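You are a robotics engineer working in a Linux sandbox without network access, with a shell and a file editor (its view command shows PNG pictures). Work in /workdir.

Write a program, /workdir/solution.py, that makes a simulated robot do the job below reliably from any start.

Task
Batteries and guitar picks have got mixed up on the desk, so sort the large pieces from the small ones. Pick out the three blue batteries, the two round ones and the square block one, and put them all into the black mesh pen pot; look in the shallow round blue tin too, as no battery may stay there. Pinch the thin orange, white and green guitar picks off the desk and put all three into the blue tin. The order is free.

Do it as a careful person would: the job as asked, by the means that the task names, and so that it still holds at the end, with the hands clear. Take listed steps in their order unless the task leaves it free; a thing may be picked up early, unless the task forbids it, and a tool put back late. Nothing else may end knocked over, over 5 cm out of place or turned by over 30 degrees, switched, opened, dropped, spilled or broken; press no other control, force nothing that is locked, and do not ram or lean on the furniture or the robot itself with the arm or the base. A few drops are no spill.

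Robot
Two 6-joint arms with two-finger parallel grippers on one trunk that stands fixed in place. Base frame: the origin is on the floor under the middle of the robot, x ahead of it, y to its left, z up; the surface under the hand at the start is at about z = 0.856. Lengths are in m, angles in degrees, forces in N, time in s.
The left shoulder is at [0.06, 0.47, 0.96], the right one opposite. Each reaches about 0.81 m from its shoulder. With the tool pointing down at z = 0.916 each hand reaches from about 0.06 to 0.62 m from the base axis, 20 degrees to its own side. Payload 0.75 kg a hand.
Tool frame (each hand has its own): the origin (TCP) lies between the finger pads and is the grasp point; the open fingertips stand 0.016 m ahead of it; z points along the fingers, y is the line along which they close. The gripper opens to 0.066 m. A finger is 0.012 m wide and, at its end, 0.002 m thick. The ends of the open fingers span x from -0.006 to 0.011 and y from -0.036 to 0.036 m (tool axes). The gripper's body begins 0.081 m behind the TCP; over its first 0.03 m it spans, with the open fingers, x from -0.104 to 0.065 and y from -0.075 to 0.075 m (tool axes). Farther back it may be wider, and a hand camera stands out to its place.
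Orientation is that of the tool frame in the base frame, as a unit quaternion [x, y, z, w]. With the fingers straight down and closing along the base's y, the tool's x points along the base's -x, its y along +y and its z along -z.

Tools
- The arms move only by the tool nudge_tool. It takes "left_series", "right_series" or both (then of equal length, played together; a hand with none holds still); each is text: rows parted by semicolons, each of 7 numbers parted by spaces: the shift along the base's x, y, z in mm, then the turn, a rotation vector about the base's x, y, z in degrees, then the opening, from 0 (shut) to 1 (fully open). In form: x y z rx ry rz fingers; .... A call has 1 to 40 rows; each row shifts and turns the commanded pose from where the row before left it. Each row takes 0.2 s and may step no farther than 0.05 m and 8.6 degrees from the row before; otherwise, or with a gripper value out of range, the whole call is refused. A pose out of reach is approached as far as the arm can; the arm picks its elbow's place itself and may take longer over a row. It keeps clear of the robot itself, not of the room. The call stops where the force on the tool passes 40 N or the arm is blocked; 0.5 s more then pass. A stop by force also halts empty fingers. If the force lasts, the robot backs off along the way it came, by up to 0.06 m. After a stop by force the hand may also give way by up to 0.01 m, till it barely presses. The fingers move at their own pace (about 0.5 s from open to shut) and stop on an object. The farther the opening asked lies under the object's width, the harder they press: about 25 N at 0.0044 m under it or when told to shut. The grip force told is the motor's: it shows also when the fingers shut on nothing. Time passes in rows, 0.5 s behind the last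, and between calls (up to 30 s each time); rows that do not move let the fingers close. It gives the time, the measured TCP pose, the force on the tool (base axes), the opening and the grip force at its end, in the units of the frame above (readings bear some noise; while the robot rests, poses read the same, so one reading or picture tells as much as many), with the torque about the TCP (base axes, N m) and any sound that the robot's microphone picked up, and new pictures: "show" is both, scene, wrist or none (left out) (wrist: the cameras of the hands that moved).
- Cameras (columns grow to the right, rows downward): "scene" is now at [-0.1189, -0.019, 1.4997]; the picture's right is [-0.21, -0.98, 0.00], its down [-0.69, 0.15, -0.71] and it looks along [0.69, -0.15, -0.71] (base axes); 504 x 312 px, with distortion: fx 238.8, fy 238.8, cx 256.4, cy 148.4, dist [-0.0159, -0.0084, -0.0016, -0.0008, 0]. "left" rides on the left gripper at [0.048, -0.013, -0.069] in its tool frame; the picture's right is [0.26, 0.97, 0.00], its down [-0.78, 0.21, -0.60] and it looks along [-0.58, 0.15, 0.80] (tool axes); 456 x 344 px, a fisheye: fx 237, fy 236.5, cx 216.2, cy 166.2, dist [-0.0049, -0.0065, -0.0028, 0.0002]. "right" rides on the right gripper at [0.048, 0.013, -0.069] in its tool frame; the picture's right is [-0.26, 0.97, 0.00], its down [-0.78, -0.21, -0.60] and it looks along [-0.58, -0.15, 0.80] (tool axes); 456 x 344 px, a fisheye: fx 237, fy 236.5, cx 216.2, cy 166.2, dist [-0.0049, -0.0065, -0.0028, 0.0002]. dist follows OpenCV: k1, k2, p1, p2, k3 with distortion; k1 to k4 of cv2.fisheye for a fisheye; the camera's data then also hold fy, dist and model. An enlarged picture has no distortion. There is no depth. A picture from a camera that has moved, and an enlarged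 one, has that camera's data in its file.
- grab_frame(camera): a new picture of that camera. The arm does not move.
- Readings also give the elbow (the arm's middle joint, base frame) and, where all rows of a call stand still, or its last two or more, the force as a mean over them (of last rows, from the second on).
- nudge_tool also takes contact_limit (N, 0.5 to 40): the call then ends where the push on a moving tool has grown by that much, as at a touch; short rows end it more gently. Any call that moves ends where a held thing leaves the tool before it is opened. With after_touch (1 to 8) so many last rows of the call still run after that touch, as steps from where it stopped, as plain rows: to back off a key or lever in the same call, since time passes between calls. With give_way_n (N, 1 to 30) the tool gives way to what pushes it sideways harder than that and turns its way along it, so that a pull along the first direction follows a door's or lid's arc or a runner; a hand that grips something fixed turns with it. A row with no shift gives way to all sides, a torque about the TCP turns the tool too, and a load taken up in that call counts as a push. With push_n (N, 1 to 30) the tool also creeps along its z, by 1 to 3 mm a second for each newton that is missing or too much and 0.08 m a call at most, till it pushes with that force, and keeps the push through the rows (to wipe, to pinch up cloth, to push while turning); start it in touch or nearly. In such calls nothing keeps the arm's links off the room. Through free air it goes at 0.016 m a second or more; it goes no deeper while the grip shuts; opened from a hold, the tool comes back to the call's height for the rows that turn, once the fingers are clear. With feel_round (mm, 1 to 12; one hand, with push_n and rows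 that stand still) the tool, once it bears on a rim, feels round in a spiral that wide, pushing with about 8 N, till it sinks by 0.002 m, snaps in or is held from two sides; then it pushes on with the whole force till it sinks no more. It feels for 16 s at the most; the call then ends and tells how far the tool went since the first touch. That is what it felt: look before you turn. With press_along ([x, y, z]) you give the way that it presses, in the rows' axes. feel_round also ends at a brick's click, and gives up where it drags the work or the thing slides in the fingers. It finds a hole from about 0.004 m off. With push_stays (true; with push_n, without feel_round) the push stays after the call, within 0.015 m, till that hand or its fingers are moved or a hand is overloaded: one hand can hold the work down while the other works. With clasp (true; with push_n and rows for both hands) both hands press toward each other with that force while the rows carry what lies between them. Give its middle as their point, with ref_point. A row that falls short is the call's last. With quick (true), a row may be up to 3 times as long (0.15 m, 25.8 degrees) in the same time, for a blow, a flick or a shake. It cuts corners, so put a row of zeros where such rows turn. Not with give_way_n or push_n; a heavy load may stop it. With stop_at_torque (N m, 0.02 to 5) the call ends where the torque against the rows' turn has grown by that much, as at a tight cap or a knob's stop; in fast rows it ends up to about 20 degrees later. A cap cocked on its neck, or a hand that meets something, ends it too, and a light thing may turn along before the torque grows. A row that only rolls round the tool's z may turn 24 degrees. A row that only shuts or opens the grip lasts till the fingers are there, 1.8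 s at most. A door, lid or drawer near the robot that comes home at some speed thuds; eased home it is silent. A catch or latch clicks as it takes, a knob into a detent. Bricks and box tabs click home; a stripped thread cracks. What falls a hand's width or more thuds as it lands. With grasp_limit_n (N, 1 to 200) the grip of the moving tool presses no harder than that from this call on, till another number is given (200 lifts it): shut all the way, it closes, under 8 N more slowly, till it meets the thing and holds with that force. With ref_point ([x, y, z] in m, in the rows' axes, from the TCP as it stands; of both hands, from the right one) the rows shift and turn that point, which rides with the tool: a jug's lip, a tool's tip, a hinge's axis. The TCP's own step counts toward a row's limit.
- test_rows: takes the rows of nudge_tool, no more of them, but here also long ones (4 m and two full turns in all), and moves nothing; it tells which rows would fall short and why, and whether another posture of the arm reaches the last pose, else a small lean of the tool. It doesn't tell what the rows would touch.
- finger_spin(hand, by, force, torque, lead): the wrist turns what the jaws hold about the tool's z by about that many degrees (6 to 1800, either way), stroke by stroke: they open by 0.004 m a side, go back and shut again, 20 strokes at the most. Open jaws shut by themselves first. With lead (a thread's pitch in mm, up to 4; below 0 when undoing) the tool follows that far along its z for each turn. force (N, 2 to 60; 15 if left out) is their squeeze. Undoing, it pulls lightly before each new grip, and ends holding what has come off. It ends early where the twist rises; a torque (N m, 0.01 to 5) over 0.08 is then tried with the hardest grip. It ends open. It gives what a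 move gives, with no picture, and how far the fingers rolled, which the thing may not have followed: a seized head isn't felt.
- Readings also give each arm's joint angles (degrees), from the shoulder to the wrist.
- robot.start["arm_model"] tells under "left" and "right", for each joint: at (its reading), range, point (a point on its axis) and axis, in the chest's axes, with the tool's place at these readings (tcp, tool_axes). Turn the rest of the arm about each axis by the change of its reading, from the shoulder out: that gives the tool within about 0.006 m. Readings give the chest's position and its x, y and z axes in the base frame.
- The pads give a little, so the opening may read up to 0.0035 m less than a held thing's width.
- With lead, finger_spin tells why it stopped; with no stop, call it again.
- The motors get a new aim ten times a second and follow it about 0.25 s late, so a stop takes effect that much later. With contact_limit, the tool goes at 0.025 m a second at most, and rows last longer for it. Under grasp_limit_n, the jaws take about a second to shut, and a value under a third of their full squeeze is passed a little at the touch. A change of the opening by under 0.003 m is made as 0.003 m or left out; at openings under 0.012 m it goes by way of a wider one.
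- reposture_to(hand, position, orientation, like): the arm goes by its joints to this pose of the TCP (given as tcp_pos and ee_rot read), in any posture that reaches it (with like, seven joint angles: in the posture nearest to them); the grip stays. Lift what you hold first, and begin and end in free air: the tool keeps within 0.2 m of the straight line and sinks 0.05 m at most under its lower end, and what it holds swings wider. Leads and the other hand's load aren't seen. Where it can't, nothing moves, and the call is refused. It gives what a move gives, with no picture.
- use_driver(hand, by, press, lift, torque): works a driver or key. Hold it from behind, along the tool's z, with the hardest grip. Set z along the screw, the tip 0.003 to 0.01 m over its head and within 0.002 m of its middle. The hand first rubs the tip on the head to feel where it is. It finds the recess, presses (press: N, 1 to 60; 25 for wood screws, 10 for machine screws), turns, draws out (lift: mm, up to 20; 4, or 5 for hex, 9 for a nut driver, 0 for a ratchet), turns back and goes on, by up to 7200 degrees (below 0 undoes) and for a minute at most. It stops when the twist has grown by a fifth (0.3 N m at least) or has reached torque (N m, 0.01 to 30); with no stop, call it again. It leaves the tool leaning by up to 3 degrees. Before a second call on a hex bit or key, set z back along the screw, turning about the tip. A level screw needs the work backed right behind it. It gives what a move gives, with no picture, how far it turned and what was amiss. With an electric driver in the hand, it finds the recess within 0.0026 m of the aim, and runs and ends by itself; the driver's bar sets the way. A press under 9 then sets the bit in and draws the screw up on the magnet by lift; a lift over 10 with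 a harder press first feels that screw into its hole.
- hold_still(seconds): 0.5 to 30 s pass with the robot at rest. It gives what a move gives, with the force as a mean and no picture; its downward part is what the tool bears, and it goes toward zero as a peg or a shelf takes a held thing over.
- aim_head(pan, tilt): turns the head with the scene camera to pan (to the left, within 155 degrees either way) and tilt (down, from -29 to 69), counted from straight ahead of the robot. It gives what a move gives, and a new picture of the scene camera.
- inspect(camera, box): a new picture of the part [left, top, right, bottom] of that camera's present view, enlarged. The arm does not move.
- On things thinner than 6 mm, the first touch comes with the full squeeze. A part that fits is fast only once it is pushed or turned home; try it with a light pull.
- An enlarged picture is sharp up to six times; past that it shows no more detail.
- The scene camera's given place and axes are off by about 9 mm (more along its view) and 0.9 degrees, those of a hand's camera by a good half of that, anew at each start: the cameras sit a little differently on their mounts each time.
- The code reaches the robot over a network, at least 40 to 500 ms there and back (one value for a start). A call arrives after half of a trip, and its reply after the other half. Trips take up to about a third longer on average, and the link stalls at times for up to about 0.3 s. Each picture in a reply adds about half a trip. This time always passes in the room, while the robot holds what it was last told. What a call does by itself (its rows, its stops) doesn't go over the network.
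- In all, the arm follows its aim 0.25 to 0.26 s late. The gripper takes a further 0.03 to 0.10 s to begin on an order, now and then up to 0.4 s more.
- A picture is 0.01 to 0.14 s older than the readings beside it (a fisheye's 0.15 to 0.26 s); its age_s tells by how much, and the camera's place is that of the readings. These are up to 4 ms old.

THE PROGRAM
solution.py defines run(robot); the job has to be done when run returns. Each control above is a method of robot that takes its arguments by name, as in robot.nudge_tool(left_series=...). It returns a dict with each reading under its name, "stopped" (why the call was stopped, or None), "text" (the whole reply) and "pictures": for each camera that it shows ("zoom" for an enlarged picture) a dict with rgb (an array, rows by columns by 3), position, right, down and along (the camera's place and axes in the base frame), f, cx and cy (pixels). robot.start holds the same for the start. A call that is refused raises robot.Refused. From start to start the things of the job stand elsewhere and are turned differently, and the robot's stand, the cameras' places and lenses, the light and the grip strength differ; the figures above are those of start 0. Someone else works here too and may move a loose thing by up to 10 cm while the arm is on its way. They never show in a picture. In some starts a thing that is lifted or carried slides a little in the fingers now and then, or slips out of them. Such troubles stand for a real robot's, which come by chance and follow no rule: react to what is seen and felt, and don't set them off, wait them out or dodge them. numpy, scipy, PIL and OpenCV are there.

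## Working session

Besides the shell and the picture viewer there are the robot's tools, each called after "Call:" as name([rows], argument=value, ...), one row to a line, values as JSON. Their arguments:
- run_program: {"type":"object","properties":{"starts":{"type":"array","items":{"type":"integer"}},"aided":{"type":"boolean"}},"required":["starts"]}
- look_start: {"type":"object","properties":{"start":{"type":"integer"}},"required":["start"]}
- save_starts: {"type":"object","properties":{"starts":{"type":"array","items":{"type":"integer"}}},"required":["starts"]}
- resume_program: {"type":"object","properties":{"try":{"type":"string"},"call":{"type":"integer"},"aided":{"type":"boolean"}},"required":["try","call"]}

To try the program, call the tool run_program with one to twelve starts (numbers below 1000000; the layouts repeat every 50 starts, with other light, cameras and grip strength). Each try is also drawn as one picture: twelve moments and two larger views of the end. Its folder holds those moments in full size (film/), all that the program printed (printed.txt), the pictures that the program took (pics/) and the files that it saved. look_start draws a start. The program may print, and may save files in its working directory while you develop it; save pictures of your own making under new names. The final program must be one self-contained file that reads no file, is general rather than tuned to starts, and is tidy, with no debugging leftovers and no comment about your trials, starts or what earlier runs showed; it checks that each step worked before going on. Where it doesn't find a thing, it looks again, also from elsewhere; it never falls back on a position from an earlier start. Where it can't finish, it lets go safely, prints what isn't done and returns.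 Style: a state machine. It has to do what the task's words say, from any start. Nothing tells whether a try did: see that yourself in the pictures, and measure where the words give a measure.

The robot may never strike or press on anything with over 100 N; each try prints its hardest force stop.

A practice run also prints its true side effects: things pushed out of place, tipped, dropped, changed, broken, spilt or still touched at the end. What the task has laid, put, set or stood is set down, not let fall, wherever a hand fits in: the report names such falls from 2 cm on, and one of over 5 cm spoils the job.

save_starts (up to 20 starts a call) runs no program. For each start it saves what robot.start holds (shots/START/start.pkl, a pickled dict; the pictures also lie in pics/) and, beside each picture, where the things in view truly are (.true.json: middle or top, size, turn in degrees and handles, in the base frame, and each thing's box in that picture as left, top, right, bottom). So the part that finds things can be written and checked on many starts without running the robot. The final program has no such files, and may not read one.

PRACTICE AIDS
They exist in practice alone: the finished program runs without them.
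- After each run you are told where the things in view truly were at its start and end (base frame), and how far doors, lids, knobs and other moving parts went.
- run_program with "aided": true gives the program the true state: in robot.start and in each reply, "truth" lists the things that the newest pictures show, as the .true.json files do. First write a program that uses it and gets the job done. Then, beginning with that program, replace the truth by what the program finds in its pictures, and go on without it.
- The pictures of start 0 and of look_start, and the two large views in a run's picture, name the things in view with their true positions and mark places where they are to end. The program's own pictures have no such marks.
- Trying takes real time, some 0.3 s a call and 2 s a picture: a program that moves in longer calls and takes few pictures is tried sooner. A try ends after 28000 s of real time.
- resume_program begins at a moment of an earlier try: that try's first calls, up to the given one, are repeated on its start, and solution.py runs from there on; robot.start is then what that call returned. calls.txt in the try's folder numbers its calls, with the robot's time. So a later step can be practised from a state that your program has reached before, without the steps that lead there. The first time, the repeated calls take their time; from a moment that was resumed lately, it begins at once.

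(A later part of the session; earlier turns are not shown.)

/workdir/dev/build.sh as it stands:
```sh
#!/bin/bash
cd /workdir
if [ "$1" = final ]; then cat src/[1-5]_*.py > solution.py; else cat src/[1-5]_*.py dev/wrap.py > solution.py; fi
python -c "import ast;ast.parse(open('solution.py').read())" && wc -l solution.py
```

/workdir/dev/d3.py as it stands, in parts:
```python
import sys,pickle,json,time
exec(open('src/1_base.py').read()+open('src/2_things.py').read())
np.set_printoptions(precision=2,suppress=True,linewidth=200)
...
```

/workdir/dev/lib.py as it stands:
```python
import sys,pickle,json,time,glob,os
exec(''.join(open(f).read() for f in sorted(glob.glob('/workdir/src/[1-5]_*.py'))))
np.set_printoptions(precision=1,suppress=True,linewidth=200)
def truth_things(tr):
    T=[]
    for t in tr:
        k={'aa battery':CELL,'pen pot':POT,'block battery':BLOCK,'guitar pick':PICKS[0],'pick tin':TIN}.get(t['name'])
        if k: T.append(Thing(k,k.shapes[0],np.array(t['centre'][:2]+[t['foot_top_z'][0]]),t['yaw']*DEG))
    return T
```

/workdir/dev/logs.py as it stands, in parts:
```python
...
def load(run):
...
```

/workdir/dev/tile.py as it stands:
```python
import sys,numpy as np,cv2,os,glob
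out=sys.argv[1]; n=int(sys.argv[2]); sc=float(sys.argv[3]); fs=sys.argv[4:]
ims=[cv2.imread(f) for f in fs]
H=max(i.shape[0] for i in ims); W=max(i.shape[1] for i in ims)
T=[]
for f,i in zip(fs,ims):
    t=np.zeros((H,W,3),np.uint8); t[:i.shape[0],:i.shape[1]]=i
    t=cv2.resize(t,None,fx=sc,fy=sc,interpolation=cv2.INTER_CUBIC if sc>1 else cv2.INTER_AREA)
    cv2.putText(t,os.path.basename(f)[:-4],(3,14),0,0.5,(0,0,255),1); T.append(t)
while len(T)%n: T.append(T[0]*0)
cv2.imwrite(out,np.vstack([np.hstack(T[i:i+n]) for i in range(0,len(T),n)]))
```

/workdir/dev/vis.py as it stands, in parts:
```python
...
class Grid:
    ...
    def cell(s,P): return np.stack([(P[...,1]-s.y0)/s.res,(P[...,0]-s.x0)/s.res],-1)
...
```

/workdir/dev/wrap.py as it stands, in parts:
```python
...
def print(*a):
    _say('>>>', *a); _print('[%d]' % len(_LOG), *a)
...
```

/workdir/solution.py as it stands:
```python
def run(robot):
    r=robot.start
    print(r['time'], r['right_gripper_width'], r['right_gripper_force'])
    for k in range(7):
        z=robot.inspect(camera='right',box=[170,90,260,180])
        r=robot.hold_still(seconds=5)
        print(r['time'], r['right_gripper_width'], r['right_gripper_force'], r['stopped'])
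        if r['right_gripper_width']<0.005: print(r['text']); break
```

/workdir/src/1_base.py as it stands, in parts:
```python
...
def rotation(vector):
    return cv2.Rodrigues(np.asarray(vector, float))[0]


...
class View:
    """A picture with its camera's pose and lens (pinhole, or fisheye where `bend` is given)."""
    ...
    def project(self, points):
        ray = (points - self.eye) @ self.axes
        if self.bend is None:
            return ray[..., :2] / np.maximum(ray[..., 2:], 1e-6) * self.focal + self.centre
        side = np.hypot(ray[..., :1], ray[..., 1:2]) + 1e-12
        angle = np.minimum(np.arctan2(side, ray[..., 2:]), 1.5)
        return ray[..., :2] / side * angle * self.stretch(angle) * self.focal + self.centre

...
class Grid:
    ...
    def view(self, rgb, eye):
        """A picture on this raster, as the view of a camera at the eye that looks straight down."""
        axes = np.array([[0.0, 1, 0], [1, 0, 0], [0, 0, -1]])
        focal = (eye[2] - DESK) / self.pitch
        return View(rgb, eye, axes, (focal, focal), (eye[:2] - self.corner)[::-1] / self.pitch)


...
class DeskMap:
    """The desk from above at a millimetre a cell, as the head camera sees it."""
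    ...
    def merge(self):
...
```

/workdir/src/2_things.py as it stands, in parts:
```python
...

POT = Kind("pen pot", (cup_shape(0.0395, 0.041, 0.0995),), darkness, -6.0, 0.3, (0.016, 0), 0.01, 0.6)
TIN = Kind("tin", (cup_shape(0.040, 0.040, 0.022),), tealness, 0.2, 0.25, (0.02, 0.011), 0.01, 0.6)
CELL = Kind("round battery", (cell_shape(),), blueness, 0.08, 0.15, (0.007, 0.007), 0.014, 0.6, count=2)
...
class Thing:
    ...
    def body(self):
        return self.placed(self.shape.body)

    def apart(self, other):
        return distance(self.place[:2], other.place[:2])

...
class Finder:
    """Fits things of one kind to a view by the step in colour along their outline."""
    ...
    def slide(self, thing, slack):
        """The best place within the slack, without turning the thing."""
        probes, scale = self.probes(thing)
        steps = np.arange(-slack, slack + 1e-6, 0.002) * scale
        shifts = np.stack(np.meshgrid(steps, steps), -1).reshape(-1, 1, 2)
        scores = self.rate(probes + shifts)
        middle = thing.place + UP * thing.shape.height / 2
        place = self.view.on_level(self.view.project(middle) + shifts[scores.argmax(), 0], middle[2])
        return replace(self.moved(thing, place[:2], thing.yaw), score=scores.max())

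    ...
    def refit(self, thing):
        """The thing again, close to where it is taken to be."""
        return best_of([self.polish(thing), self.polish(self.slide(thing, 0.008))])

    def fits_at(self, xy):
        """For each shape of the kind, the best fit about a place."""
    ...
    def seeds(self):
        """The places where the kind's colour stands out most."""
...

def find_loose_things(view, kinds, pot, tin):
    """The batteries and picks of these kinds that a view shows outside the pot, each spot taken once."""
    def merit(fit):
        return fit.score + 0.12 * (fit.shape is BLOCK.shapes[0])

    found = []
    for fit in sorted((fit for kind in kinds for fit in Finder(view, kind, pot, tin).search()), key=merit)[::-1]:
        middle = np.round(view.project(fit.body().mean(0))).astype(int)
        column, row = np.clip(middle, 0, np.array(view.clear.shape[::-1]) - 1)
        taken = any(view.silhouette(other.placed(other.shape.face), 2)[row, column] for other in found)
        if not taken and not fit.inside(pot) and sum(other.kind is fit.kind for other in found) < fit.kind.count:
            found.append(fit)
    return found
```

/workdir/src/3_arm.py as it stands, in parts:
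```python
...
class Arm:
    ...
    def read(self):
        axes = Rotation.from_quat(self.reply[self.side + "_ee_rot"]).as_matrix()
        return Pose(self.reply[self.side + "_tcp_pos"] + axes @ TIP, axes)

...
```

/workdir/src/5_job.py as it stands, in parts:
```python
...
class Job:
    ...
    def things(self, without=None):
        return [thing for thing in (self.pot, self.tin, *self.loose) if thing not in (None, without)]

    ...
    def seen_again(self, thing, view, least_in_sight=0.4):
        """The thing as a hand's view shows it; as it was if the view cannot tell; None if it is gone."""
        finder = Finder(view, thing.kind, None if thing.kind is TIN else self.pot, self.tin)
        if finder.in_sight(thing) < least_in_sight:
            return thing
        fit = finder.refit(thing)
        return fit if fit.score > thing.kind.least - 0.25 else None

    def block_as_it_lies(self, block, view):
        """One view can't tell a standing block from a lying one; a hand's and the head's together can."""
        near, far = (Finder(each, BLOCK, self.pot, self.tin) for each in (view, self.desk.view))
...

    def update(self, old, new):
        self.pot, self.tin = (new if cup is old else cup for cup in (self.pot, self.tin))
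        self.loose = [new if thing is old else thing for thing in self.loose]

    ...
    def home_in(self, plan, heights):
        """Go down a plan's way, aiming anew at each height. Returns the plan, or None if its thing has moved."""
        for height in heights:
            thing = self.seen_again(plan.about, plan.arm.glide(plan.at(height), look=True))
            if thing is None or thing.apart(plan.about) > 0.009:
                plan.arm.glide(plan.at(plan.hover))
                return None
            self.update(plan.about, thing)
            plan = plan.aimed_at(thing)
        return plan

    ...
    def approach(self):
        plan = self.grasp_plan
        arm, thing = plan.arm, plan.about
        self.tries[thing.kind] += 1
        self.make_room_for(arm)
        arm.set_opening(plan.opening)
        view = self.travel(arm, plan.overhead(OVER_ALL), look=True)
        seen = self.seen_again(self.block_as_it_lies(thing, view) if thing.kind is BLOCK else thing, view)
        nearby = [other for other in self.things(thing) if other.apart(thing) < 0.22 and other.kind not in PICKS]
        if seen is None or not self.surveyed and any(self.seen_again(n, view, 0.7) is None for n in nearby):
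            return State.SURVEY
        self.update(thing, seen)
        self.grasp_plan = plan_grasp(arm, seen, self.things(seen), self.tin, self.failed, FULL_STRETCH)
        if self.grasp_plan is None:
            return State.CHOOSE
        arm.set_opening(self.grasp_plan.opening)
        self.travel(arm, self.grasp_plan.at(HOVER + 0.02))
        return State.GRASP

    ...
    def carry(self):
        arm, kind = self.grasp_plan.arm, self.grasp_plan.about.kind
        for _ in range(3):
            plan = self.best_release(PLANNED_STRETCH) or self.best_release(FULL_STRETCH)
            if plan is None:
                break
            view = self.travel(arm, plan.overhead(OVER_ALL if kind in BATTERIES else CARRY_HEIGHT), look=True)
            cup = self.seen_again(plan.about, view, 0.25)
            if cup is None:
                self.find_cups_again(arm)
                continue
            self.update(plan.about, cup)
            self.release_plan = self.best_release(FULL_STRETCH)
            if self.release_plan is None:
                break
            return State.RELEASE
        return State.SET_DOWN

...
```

View /workdir/dev/t.png

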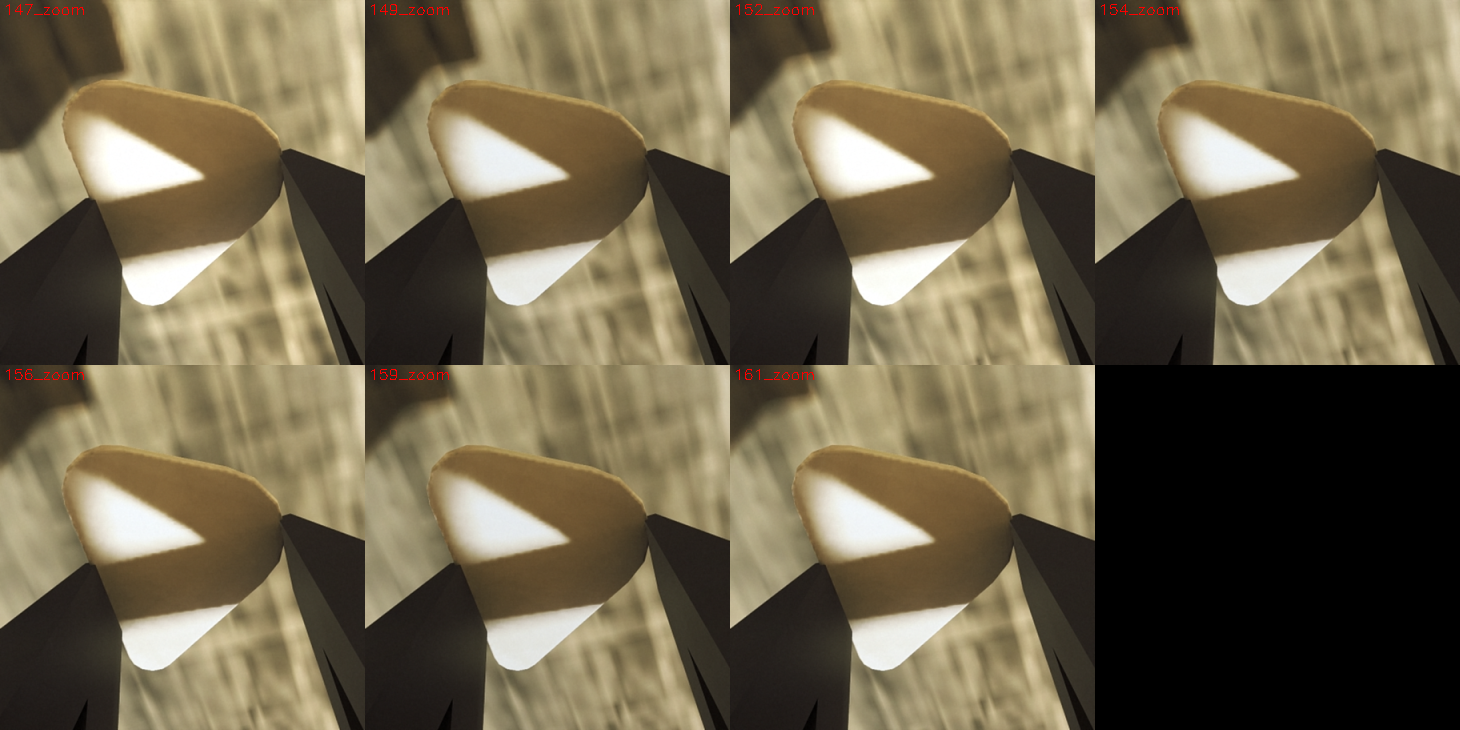

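```bash
cd /workdir && sed -n '1,24p' runs/010_start0/trace.txt | cut -c1-260; cat > dev/d4.py <<'E'
exec(open('/workdir/dev/lib.py').read())
def pic(f):
    p=json.load(open(f[:-4]+'.json')); p['rgb']=cv2.imread(f)[...,::-1].copy(); return p
D=DeskMap.__new__(DeskMap); D.tilt=np.eye(3)
D.tiles=[View.of(pic('/workdir/runs/010_start0/pics/%03d_zoom.png'%i)) for i in (21,22,24,25,26,27)]
D.merge()
F=Finder(D.view,POT)
S=F.seeds()
print(S*1000)
for xy in S:
    f=F.fits_at(xy)[0]; print(xy*1000,f.place*1000,'%.2f'%f.score)
im=np.clip(D.view.rgb,0,255).astype(np.uint8)[...,::-1].copy()
for xy in S: cv2.circle(im,tuple(np.round(D.view.project(np.append(xy,DESK))).astype(int).tolist()),4,(0,0,255),1)
t=F.fits_at((0.537,0.01))[0]; print(t.place,t.score)
cv2.polylines(im,[cv2.convexHull(np.round(D.view.project(t.body())).astype(np.int32))],True,(0,255,0),1)
cv2.imwrite('/workdir/dev/t.png',im[::-1,::-1])
E
python dev/d4.py
```

```text
[1] == PREPARE t=1
[2]   l travel tip [350.3 472.2 247.5] err [0.3 2.2 3.5] rot [-0.8  0.6  0. ] F [14.6  0.   9.5] w 66.1
[3]   r travel tip [ 349.6 -468.5  245.1] err [-0.4  1.5  1.1] rot [0.9 0.7 0.2] F [14.9  0.8  9.6] w 66.1
[10]     fix 197 shift [-17.3  21.7  -0.3] turn [ 2.6  1.5 -1.6]
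[10]   l travel tip [360.8 213.8 131. ] err [-19.2  23.8  -4. ] rot [ 3.1  1.6 -1.4] F [-10.    9.2  -2.9] w 66.1
[11]   calibrate True [ 49.9 -14.  -86.2]
[12]     fix 201 shift [-13.4  20.8  -1.2] turn [ 2.4  1.4 -1.7]
[13]   l travel tip [351.7 466.8 244.9] err [ 1.7 -3.2  0.9] rot [-0.5 -0.3 -0.2] F [13.8 -2.   5.4] w 66.1
[14]     fix 150 shift [-25.4   8.6   6.4] turn [0.1 2.7 3.7]
[14]   r travel tip [ 352.2 -186.5  139. ] err [-27.8   3.5   4. ] rot [-0.5  2.4  3.3] F [-11.4 -11.2  -3.6] w 66.1
[15]   calibrate True [ 53.9  13.4 -94.5]
[16]     fix 148 shift [-18.5  12.3  -3.3] turn [-0.1  2.6  3.8]
[16]   tilt [-0.69, -0.62, 0.0]
[16] == SURVEY t=22
[17]   r travel tip [ 352.4 -467.6  244.1] err [2.4 2.4 0.1] rot [ 0.4 -0.1  0.2] F [15.3  0.6  6.6] w 66.1
[23]     ['tin0(424.1,10.6,0;0.95)', 'block0(423.2,236.0,31;0.98)', 'white0(366.2,-110.8,64;1.00)', 'green0(416.0,-222.2,306;0.99)', 'orang0(402.3,150.0,57;0.97)', 'round0(586.8,-146.6,66;0.96)', 'round0(424.3,5.2,92;0.82)'] missing ['pen pot']
[23] == CHOOSE t=27
[23] == SEARCH t=27
[24]     fix 141 shift [-5.3 15.2 -3.3] turn [ 2.4  0.5 -1. ]
[24]   l travel tip [441.3  62.  126.9] err [ 6.5 -4.1 -8.1] rot [ 0.5 -1.2  0.8] F [-14.   17.2  -4.9] w 66.1
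[24]     ['tin0(424.1,10.6,0;0.95)', 'block0(423.2,236.0,31;0.98)', 'white0(366.2,-110.8,64;1.00)', 'green0(416.0,-222.2,306;0.99)', 'orang0(402.3,150.0,57;0.97)', 'round0(586.8,-146.6,66;0.96)', 'round0(424.3,5.2,92;0.82)'] missing ['pen pot']
[24] == CHOOSE t=34
[24] == SEARCH t=34
[25]     fix None shift [-5.3 15.2 -3.3] turn [ 2.4  0.5 -1. ]
[[ 542. -360.]
 [ 676.  300.]
 [ 436. -356.]
 [ 588.  300.]
 [ 552.   12.]
 [ 676.  420.]
 [ 402.    8.]
 [ 686.  106.]
 [ 652.   10.]
 [ 574.  428.]]
[ 542. -360.] [ 538.8 -381.8  856. ] 0.17
[676. 300.] [660.  303.7 856. ] 0.30
[ 436. -356.] [ 446.7 -361.5  856. ] 0.38
[588. 300.] [586.7 298.9 856. ] 0.25
[552.  12.] [537.   17.8 856. ] 0.51
[676. 420.] [656.3 444.6 856. ] 0.38
[402.   8.] [410.7  14.9 856. ] 0.30
[686. 106.] [702.2 103.1 856. ] 0.29
[652.  10.] [677.7  27.  856. ] 0.33
[574. 428.] [584.5 408.1 856. ] 0.37
[0.5 0.  0.9] 0.6817425886789957
```

View /workdir/dev/t.png

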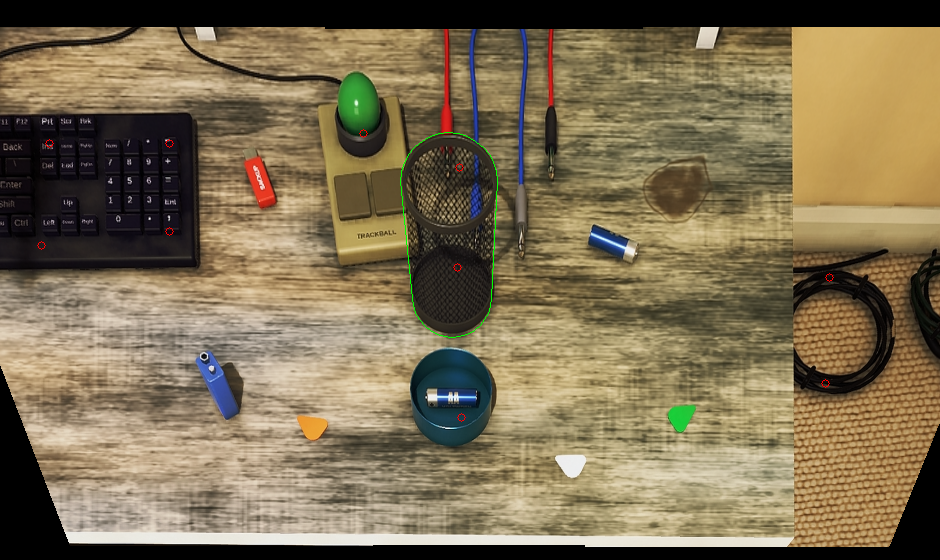

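```bash
cd /workdir/runs/010_start0/pics && python /workdir/dev/tile.py /workdir/dev/t.png 4 0.95 054_left.png 056_left.png 057_left.png 060_left.png 080_right.png 082_right.png 084_right.png 085_right.png 063_left.png 068_left.png 105_right.png 108_right.png; sed -n '62,129p' ../trace.txt | cut -c1-150
```

```text
[35] == SURVEY t=71
[36]   swing [[368, 72, 109], [350, 470, 244]]
[36]   l travel tip [354.1 468.5 263.7] err [ 4.1 -1.5 19.7] rot [ 1.4 -0.9 -0.4] F [14.9 -1.2  8.1] w 28.1
[42]     ['tin0(424.1,10.6,0;0.95)', 'block0(423.2,236.0,31;0.98)', 'white0(366.2,-110.8,64;1.00)', 'green0(416.0,-222.2,306;0.99)', 'orang0(402.3,150
[42] == CHOOSE t=76
[42] == SEARCH t=76
[43]     fix 142 shift [-5.6 15.2 -3.1] turn [ 2.2  0.4 -1.1]
[43]   l travel tip [433.1  62.7 127.9] err [-3.7 -1.  -7.1] rot [0.9 0.5 1.1] F [-17.1  21.9  -8.9] w 66.1
[43]     ['tin0(424.1,10.6,0;0.95)', 'block0(423.2,236.0,31;0.98)', 'white0(366.2,-110.8,64;1.00)', 'green0(416.0,-222.2,306;0.99)', 'orang0(402.3,150
[43] == CHOOSE t=84
[43] == SEARCH t=84
[44]     fix 90 shift [-7.1 12.9 -4.3] turn [ 2.3  0.7 -1. ]
[44]   swing [[423, 70, 153], [548, 145, 134]]
[44]   l travel tip [549.7 143.9 132. ] err [-0.2 -3.4 -3. ] rot [-0.   0.2 -0.5] F [-6.6  3.7  0.9] w 66.1
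[44]     ['pen p0(536.6,11.3,0;0.73)', 'tin0(424.1,10.6,0;0.95)', 'block0(423.2,236.0,31;0.98)', 'white0(366.2,-110.8,64;1.00)', 'green0(416.0,-222.2,
[44] == CHOOSE t=87
[44]     round0(424.3,5.2,92;0.81) left c7.5 lean13 roll8 st563 z7 op28
[44] == APPROACH t=87
[45]     fix 110 shift [-3.6 16.7 -2.9] turn [ 2.1 -0.2 -1. ]
[45]   swing [[543, 155, 160], [405, 37, 139]]
[45]   l travel tip [402.9  39.9 136.7] err [ 1.8  6.6 -1.3] rot [0.  0.9 0.2] F [ 6.4 -6.7  6.7] w 28.1
[45]     seen round0(424.3,5.2,92;0.81) -> round0(424.1,1.8,91;0.72)
[46]   l travel tip [413.8  18.4  69.9] err [-1.6  0.5  2.4] rot [-0.2 -0.2 -0.1] F [ 3.7 -4.7  6.5] w 28.1
[46]     round0(424.1,1.8,91;0.72) left c2.4 lean17 roll8 st553 z7 op28
[46] == GRASP t=95
[47]     fix 94 shift [-3.9 16.2 -4.3] turn [ 2.2 -0.2 -1.4]
[47]   l glide tip [417.9  11.7  46.1] err [-0.4 -0.9 -1.4] rot [ 0.1  0.3 -0.4] F [-12.2  15.5  -0.5] w 28.1
[47]     seen round0(424.1,1.8,91;0.72) -> round0(423.8,-1.9,87;0.44)
[48]     fix 80 shift [-4.1 15.8 -4.3] turn [ 2.1 -0.2 -1.4]
[48]   l glide tip [420.9   3.1  28. ] err [-0.3 -0.6  0.5] rot [-0.2 -0.1 -0.1] F [-11.9  13.7   0.8] w 28.1
[48]     seen round0(423.8,-1.9,87;0.44) -> round0(424.3,-2.6,93;0.36)
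[49]     fix 63 shift [-3.9 16.  -3.8] turn [ 2.2 -0.1 -1.4]
[49]   l glide tip [423.5   0.8  15.4] err [ 0.5  1.3 -0.1] rot [ 0.3 -0.2  0.1] F [-12.3  17.1   0.7] w 28.1
[49]     seen round0(424.3,-2.6,93;0.36) -> round0(424.5,-2.4,87;0.43)
[50]   l glide tip [423.2  -3.1   7.7] err [-1.3 -0.7  0.2] rot [-0.1  0.2  0.1] F [-16.7  19.4   0.6] w 28.1
[51]   fingers 0.0 -> 13.3
[52]   l glide tip [418.8  10.2  36.1] err [ -0.6   1.5 -11.4] rot [ 1.   0.5 -0.3] F [ 13.9 -16.4  -2.5] w 13.3
[52] == CARRY t=106
[53]     fix None shift [-3.9 16.  -3.8] turn [ 2.2 -0.1 -1.4]
[53]   swing [[398, 36, 127], [524, 23, 153]]
[53]   l travel tip [525.9  22.1 157. ] err [ 1.9 -1.3  4. ] rot [ 1.  -0.9  1.4] F [ 7.2 -7.   6.2] w 13.3
[53]     seen pen p0(536.6,11.3,0;0.73) -> pen p0(542.3,11.1,0;0.70)
[53]     pen p0(542.3,11.1,0;0.70) left c5.6 lean50 roll0 st542 z100 op21
[53] == RELEASE t=111
[54]   l travel tip [544.2   9.4 146.6] err [-1.   1.1  3. ] rot [-0.3 -0.2 -0.3] F [ 4.1 -5.7  7.5] w 13.0
[55]     fix None shift [-3.9 16.  -3.8] turn [ 2.2 -0.1 -1.4]
[55]   l glide tip [545.3   7.3 134.4] err [ 0.1 -1.   0.8] rot [-0.3 -0.3 -0. ] F [ 2.  -1.7  5.9] w 13.0
[55]     seen pen p0(542.3,11.1,0;0.70) -> pen p0(540.5,14.1,0;0.83)
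[56]   l glide tip [543.2  12.3 112.3] err [-0.2  1.  -0.8] rot [ 0.2  0.5 -0. ] F [ 3.  -4.5  6.6] w 13.0
[57]   l glide tip [544.   11.2 100.9] err [ 0.6 -0.1  1.4] rot [ 0.3 -0.4  0. ] F [ 3.4 -3.7  6.7] w 13.0
[58]   fingers 21.3 -> 21.2
[59]   l glide tip [543.5  11.2 122.5] err [  0.   -0.1 -11.1] rot [0.6 0.9 0.1] F [-2.8  0.5 -9.8] w 21.2
[60]     fix 50 shift [-4.3 12.2 -6.3] turn [ 2.8  0.4 -1. ]
[60]   l travel tip [539.9  11.7 137.3] err [ 1.1 -4.  -1.5] rot [0.7 0.3 0.4] F [ 18.2 -17.    1.3] w 21.2
[60]     seen pen p0(540.5,14.1,0;0.83) -> pen p0(537.3,14.8,0;0.71)
[60] == CHOOSE t=123
[60]     round0(586.8,-146.6,66;0.96) right c7.8 lean25 roll0 st547 z3 op28
[60] == APPROACH t=123
[61]   l travel tip [351.5 468.8 266.6] err [ 1.5 -1.2 22.6] rot [-0.5 -1.9 -0.1] F [11.1 -0.7  5.3] w 21.2
[62]     fix 197 shift [-7.8  6.5 -3.8] turn [-0.5  1.2  4.6]
[62]   r travel tip [ 556.3 -198.9  129.6] err [-5.2  4.7 -7.5] rot [1.7 0.3 0.8] F [-18.6  -8.9  -4.1] w 28.1
[62]     seen round0(586.8,-146.6,66;0.96) -> round0(585.2,-148.4,69;0.88)
[62]     seen pen p0(540.5,14.1,0;0.83) -> unseen
[63]   r travel tip [ 573.9 -175.3   62.8] err [-1.1 -0.9 -0.7] rot [-0.2 -0.3  0.2] F [-18.1  -9.5  -0.9] w 28.1
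[63]     round0(585.2,-148.4,69;0.88) right c0.8 lean25 roll0 st550 z3 op28
[63] == GRASP t=135
[64]     fix 199 shift [-7.6  6.  -3.5] turn [-0.5  1.3  4.4]
[64]   r glide tip [ 577.3 -165.8   43.2] err [-1.2 -0.1 -0.3] rot [0.3 0.2 0. ] F [-21.1  -9.6  -0.8] w 28.1
```

View /workdir/dev/t.png

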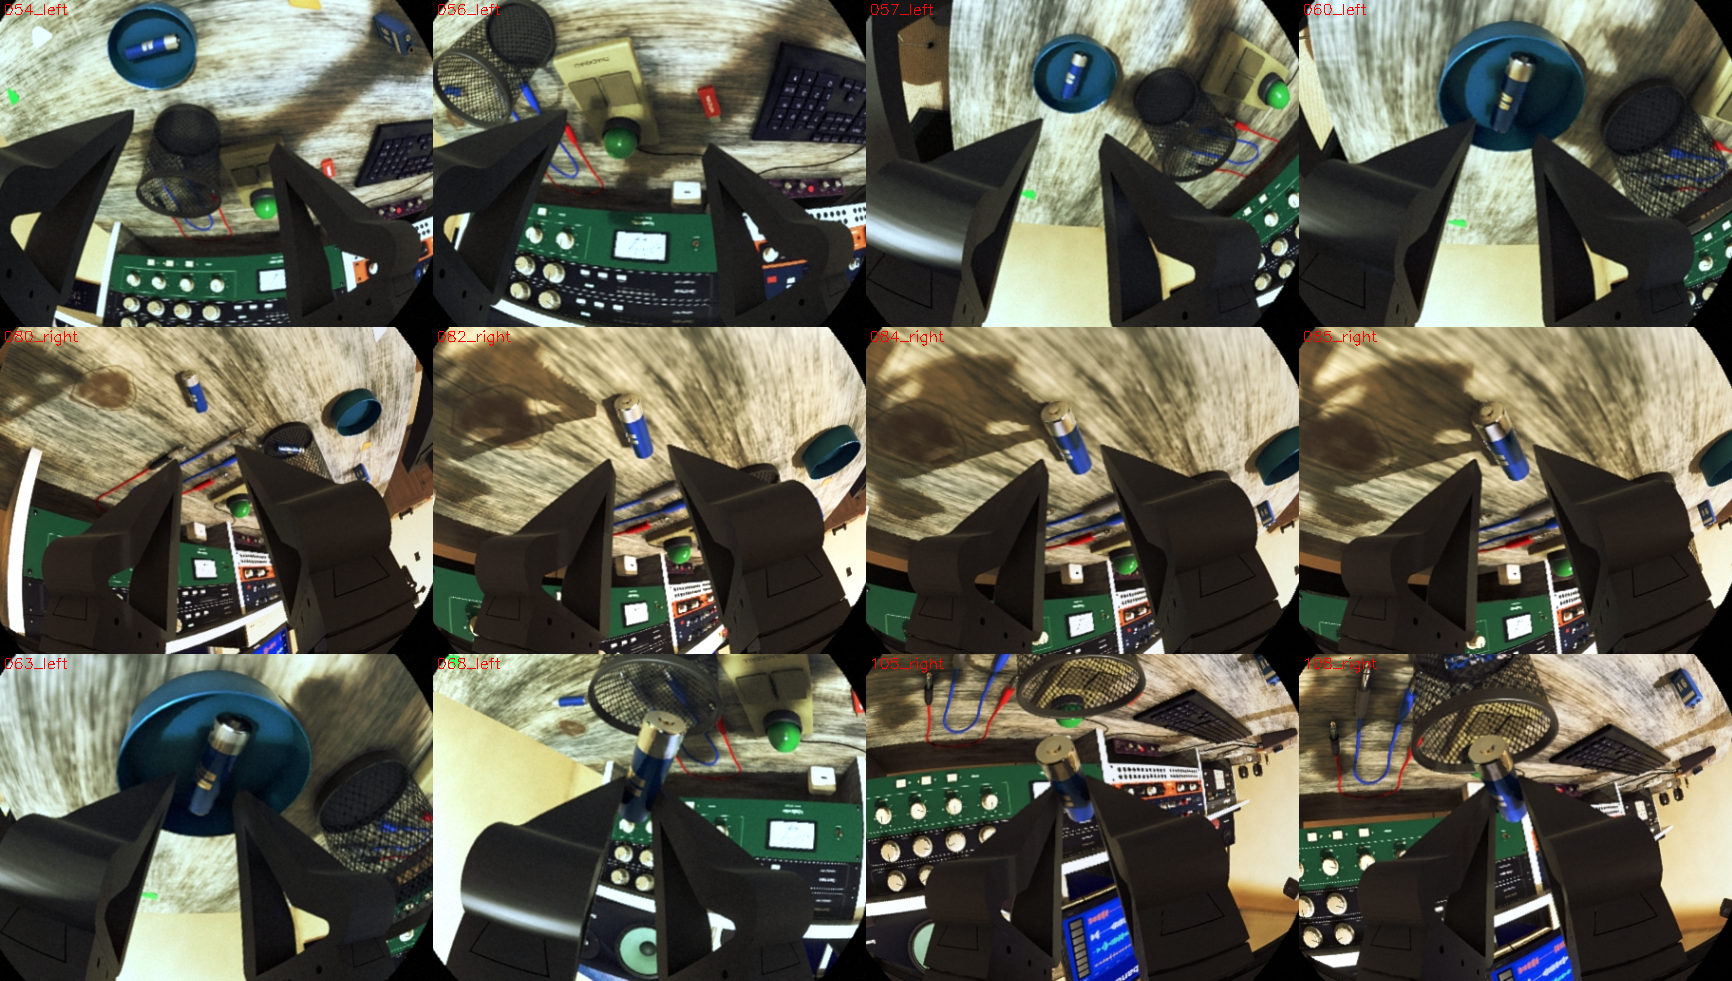

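```bash
cd /workdir && python - <<'E'
import re
def sub(f,a,b):
    s=open(f).read(); assert s.count(a)==1,(f,a,s.count(a)); open(f,'w').write(s.replace(a,b))
sub('src/2_things.py',"steps = np.arange(-slack, slack + 1e-6, 0.002) * scale","steps = np.arange(-slack, slack + 1e-6, 0.001 if thing.shape.yaws == 1 else 0.002) * scale")
sub('src/2_things.py',"darkness, -6.0, 0.3, (0.016, 0), 0.01, 0.6)","darkness, -6.0, 0.3, (0.016, 0), 0.01, 0.55)")
sub('src/5_job.py','''        fit = finder.refit(thing)
        return fit if fit.score > thing.kind.least - 0.25 else None
''','''        fit = finder.refit(thing)
        if fit.score < thing.kind.least - (0.35 if thing.kind is CELL else 0.2):
            return None
        return steadied(thing, fit) if thing.kind is CELL else fit
''')
sub('src/2_things.py','''def find_loose_things(''','''def steadied(cell, fit):
    """A round battery's place after a new fit; a hand sees it end on, so the fit says little along it."""
    axes = rotation(UP * cell.yaw)
    shift = (fit.place - cell.place) @ axes
    if abs(shift[0]) > 0.016 or abs(shift[1]) > 0.004:
        return fit
    return replace(fit, place=cell.place + axes @ (shift * (0.1, 0.5, 1)), yaw=0.7 * cell.yaw + 0.3 * fit.yaw)


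def find_loose_things(''')
sub('src/5_job.py','''    def update(self, old, new):
        self.pot''','''    def update(self, old, new, arm):
        """Keep what an arm's latest view has shown of a thing, if that view has been located."""
        if arm.pairs is None:
            return
        old = next((thing for thing in self.things() if thing.kind is old.kind and thing.apart(old) < 0.013), old)
        self.pot''')
s=open('src/5_job.py').read()
s=s.replace("self.update(plan.about, thing)","self.update(plan.about, thing, plan.arm)").replace("self.update(thing, seen)","self.update(thing, seen, arm)").replace("self.update(plan.about, cup)","self.update(plan.about, cup, arm)")
open('src/5_job.py','w').write(s)
E
grep -n "update\|loose.remove\|self.things(" src/5_job.py
```

```text
60:        known = Counter(thing.kind for thing in self.things()) + self.delivered
94:    def update(self, old, new, arm):
98:        old = next((thing for thing in self.things() if thing.kind is old.kind and thing.apart(old) < 0.013), old)
108:        return arm.swing(plan_route(arm, goal, self.things(), height, shun), look)
134:            self.update(plan.about, thing, plan.arm)
214:            grasp = plan_grasp(arm, thing, self.things(thing), self.tin, self.failed, PLANNED_STRETCH)
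216:                others = [other for other in self.things(thing) if other is not cup]
239:        nearby = [other for other in self.things(thing) if other.apart(thing) < 0.22 and other.kind not in PICKS]
242:        self.update(thing, seen, arm)
243:        self.grasp_plan = plan_grasp(arm, seen, self.things(seen), self.tin, self.failed, FULL_STRETCH)
260:                self.loose.remove(thing)
266:        self.failed.update((thing.kind, (thing.kind, plan.grip)))
281:            self.update(plan.about, cup, arm)
290:        return cup and plan_release(arm, arm.load, arm.opening + 0.001, cup, self.things(cup), self.spots, limit)
323:        plan = plan_set_down(self.grasp_plan, arm.opening, toward, self.things(), PLANNED_STRETCH)
```

```bash
cd /workdir && python - <<'E'
def sub(f,a,b):
    s=open(f).read(); assert s.count(a)==1,(f,a,s.count(a)); open(f,'w').write(s.replace(a,b))
sub('src/5_job.py','''    def update(self, old, new, arm):
        """Keep what an arm's latest view has shown of a thing, if that view has been located."""
        if arm.pairs is None:
            return
        old = next((thing for thing in self.things() if thing.kind is old.kind and thing.apart(old) < 0.013), old)
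''','''    def update(self, old, new):
''')
s=open('src/5_job.py').read()
s=s.replace("self.update(plan.about, thing, plan.arm)","self.update(plan.about, thing)").replace("self.update(thing, seen, arm)","self.update(thing, seen)").replace("self.update(plan.about, cup, arm)","self.update(plan.about, cup)")
open('src/5_job.py','w').write(s)
E
cat > dev/sub.py <<'E'
def sub(f,a,b):
    f='/workdir/src/'+f
    s=open(f).read(); assert s.count(a)==1,(f,a,s.count(a)); open(f,'w').write(s.replace(a,b))
E
python dev/d4.py | tail -7; dev/build.sh
```

```text
[552.  12.] [536.7  17.8 856. ] 0.51
[676. 420.] [656.3 444.6 856. ] 0.38
[402.   8.] [410.7  14.9 856. ] 0.30
[686. 106.] [702.2 103.  856. ] 0.29
[652.  10.] [640.9 -12.3 856. ] 0.26
[574. 428.] [570.3 452.6 856. ] 0.35
[0.5 0.  0.9] 0.6818655331929525
1480 solution.py
```

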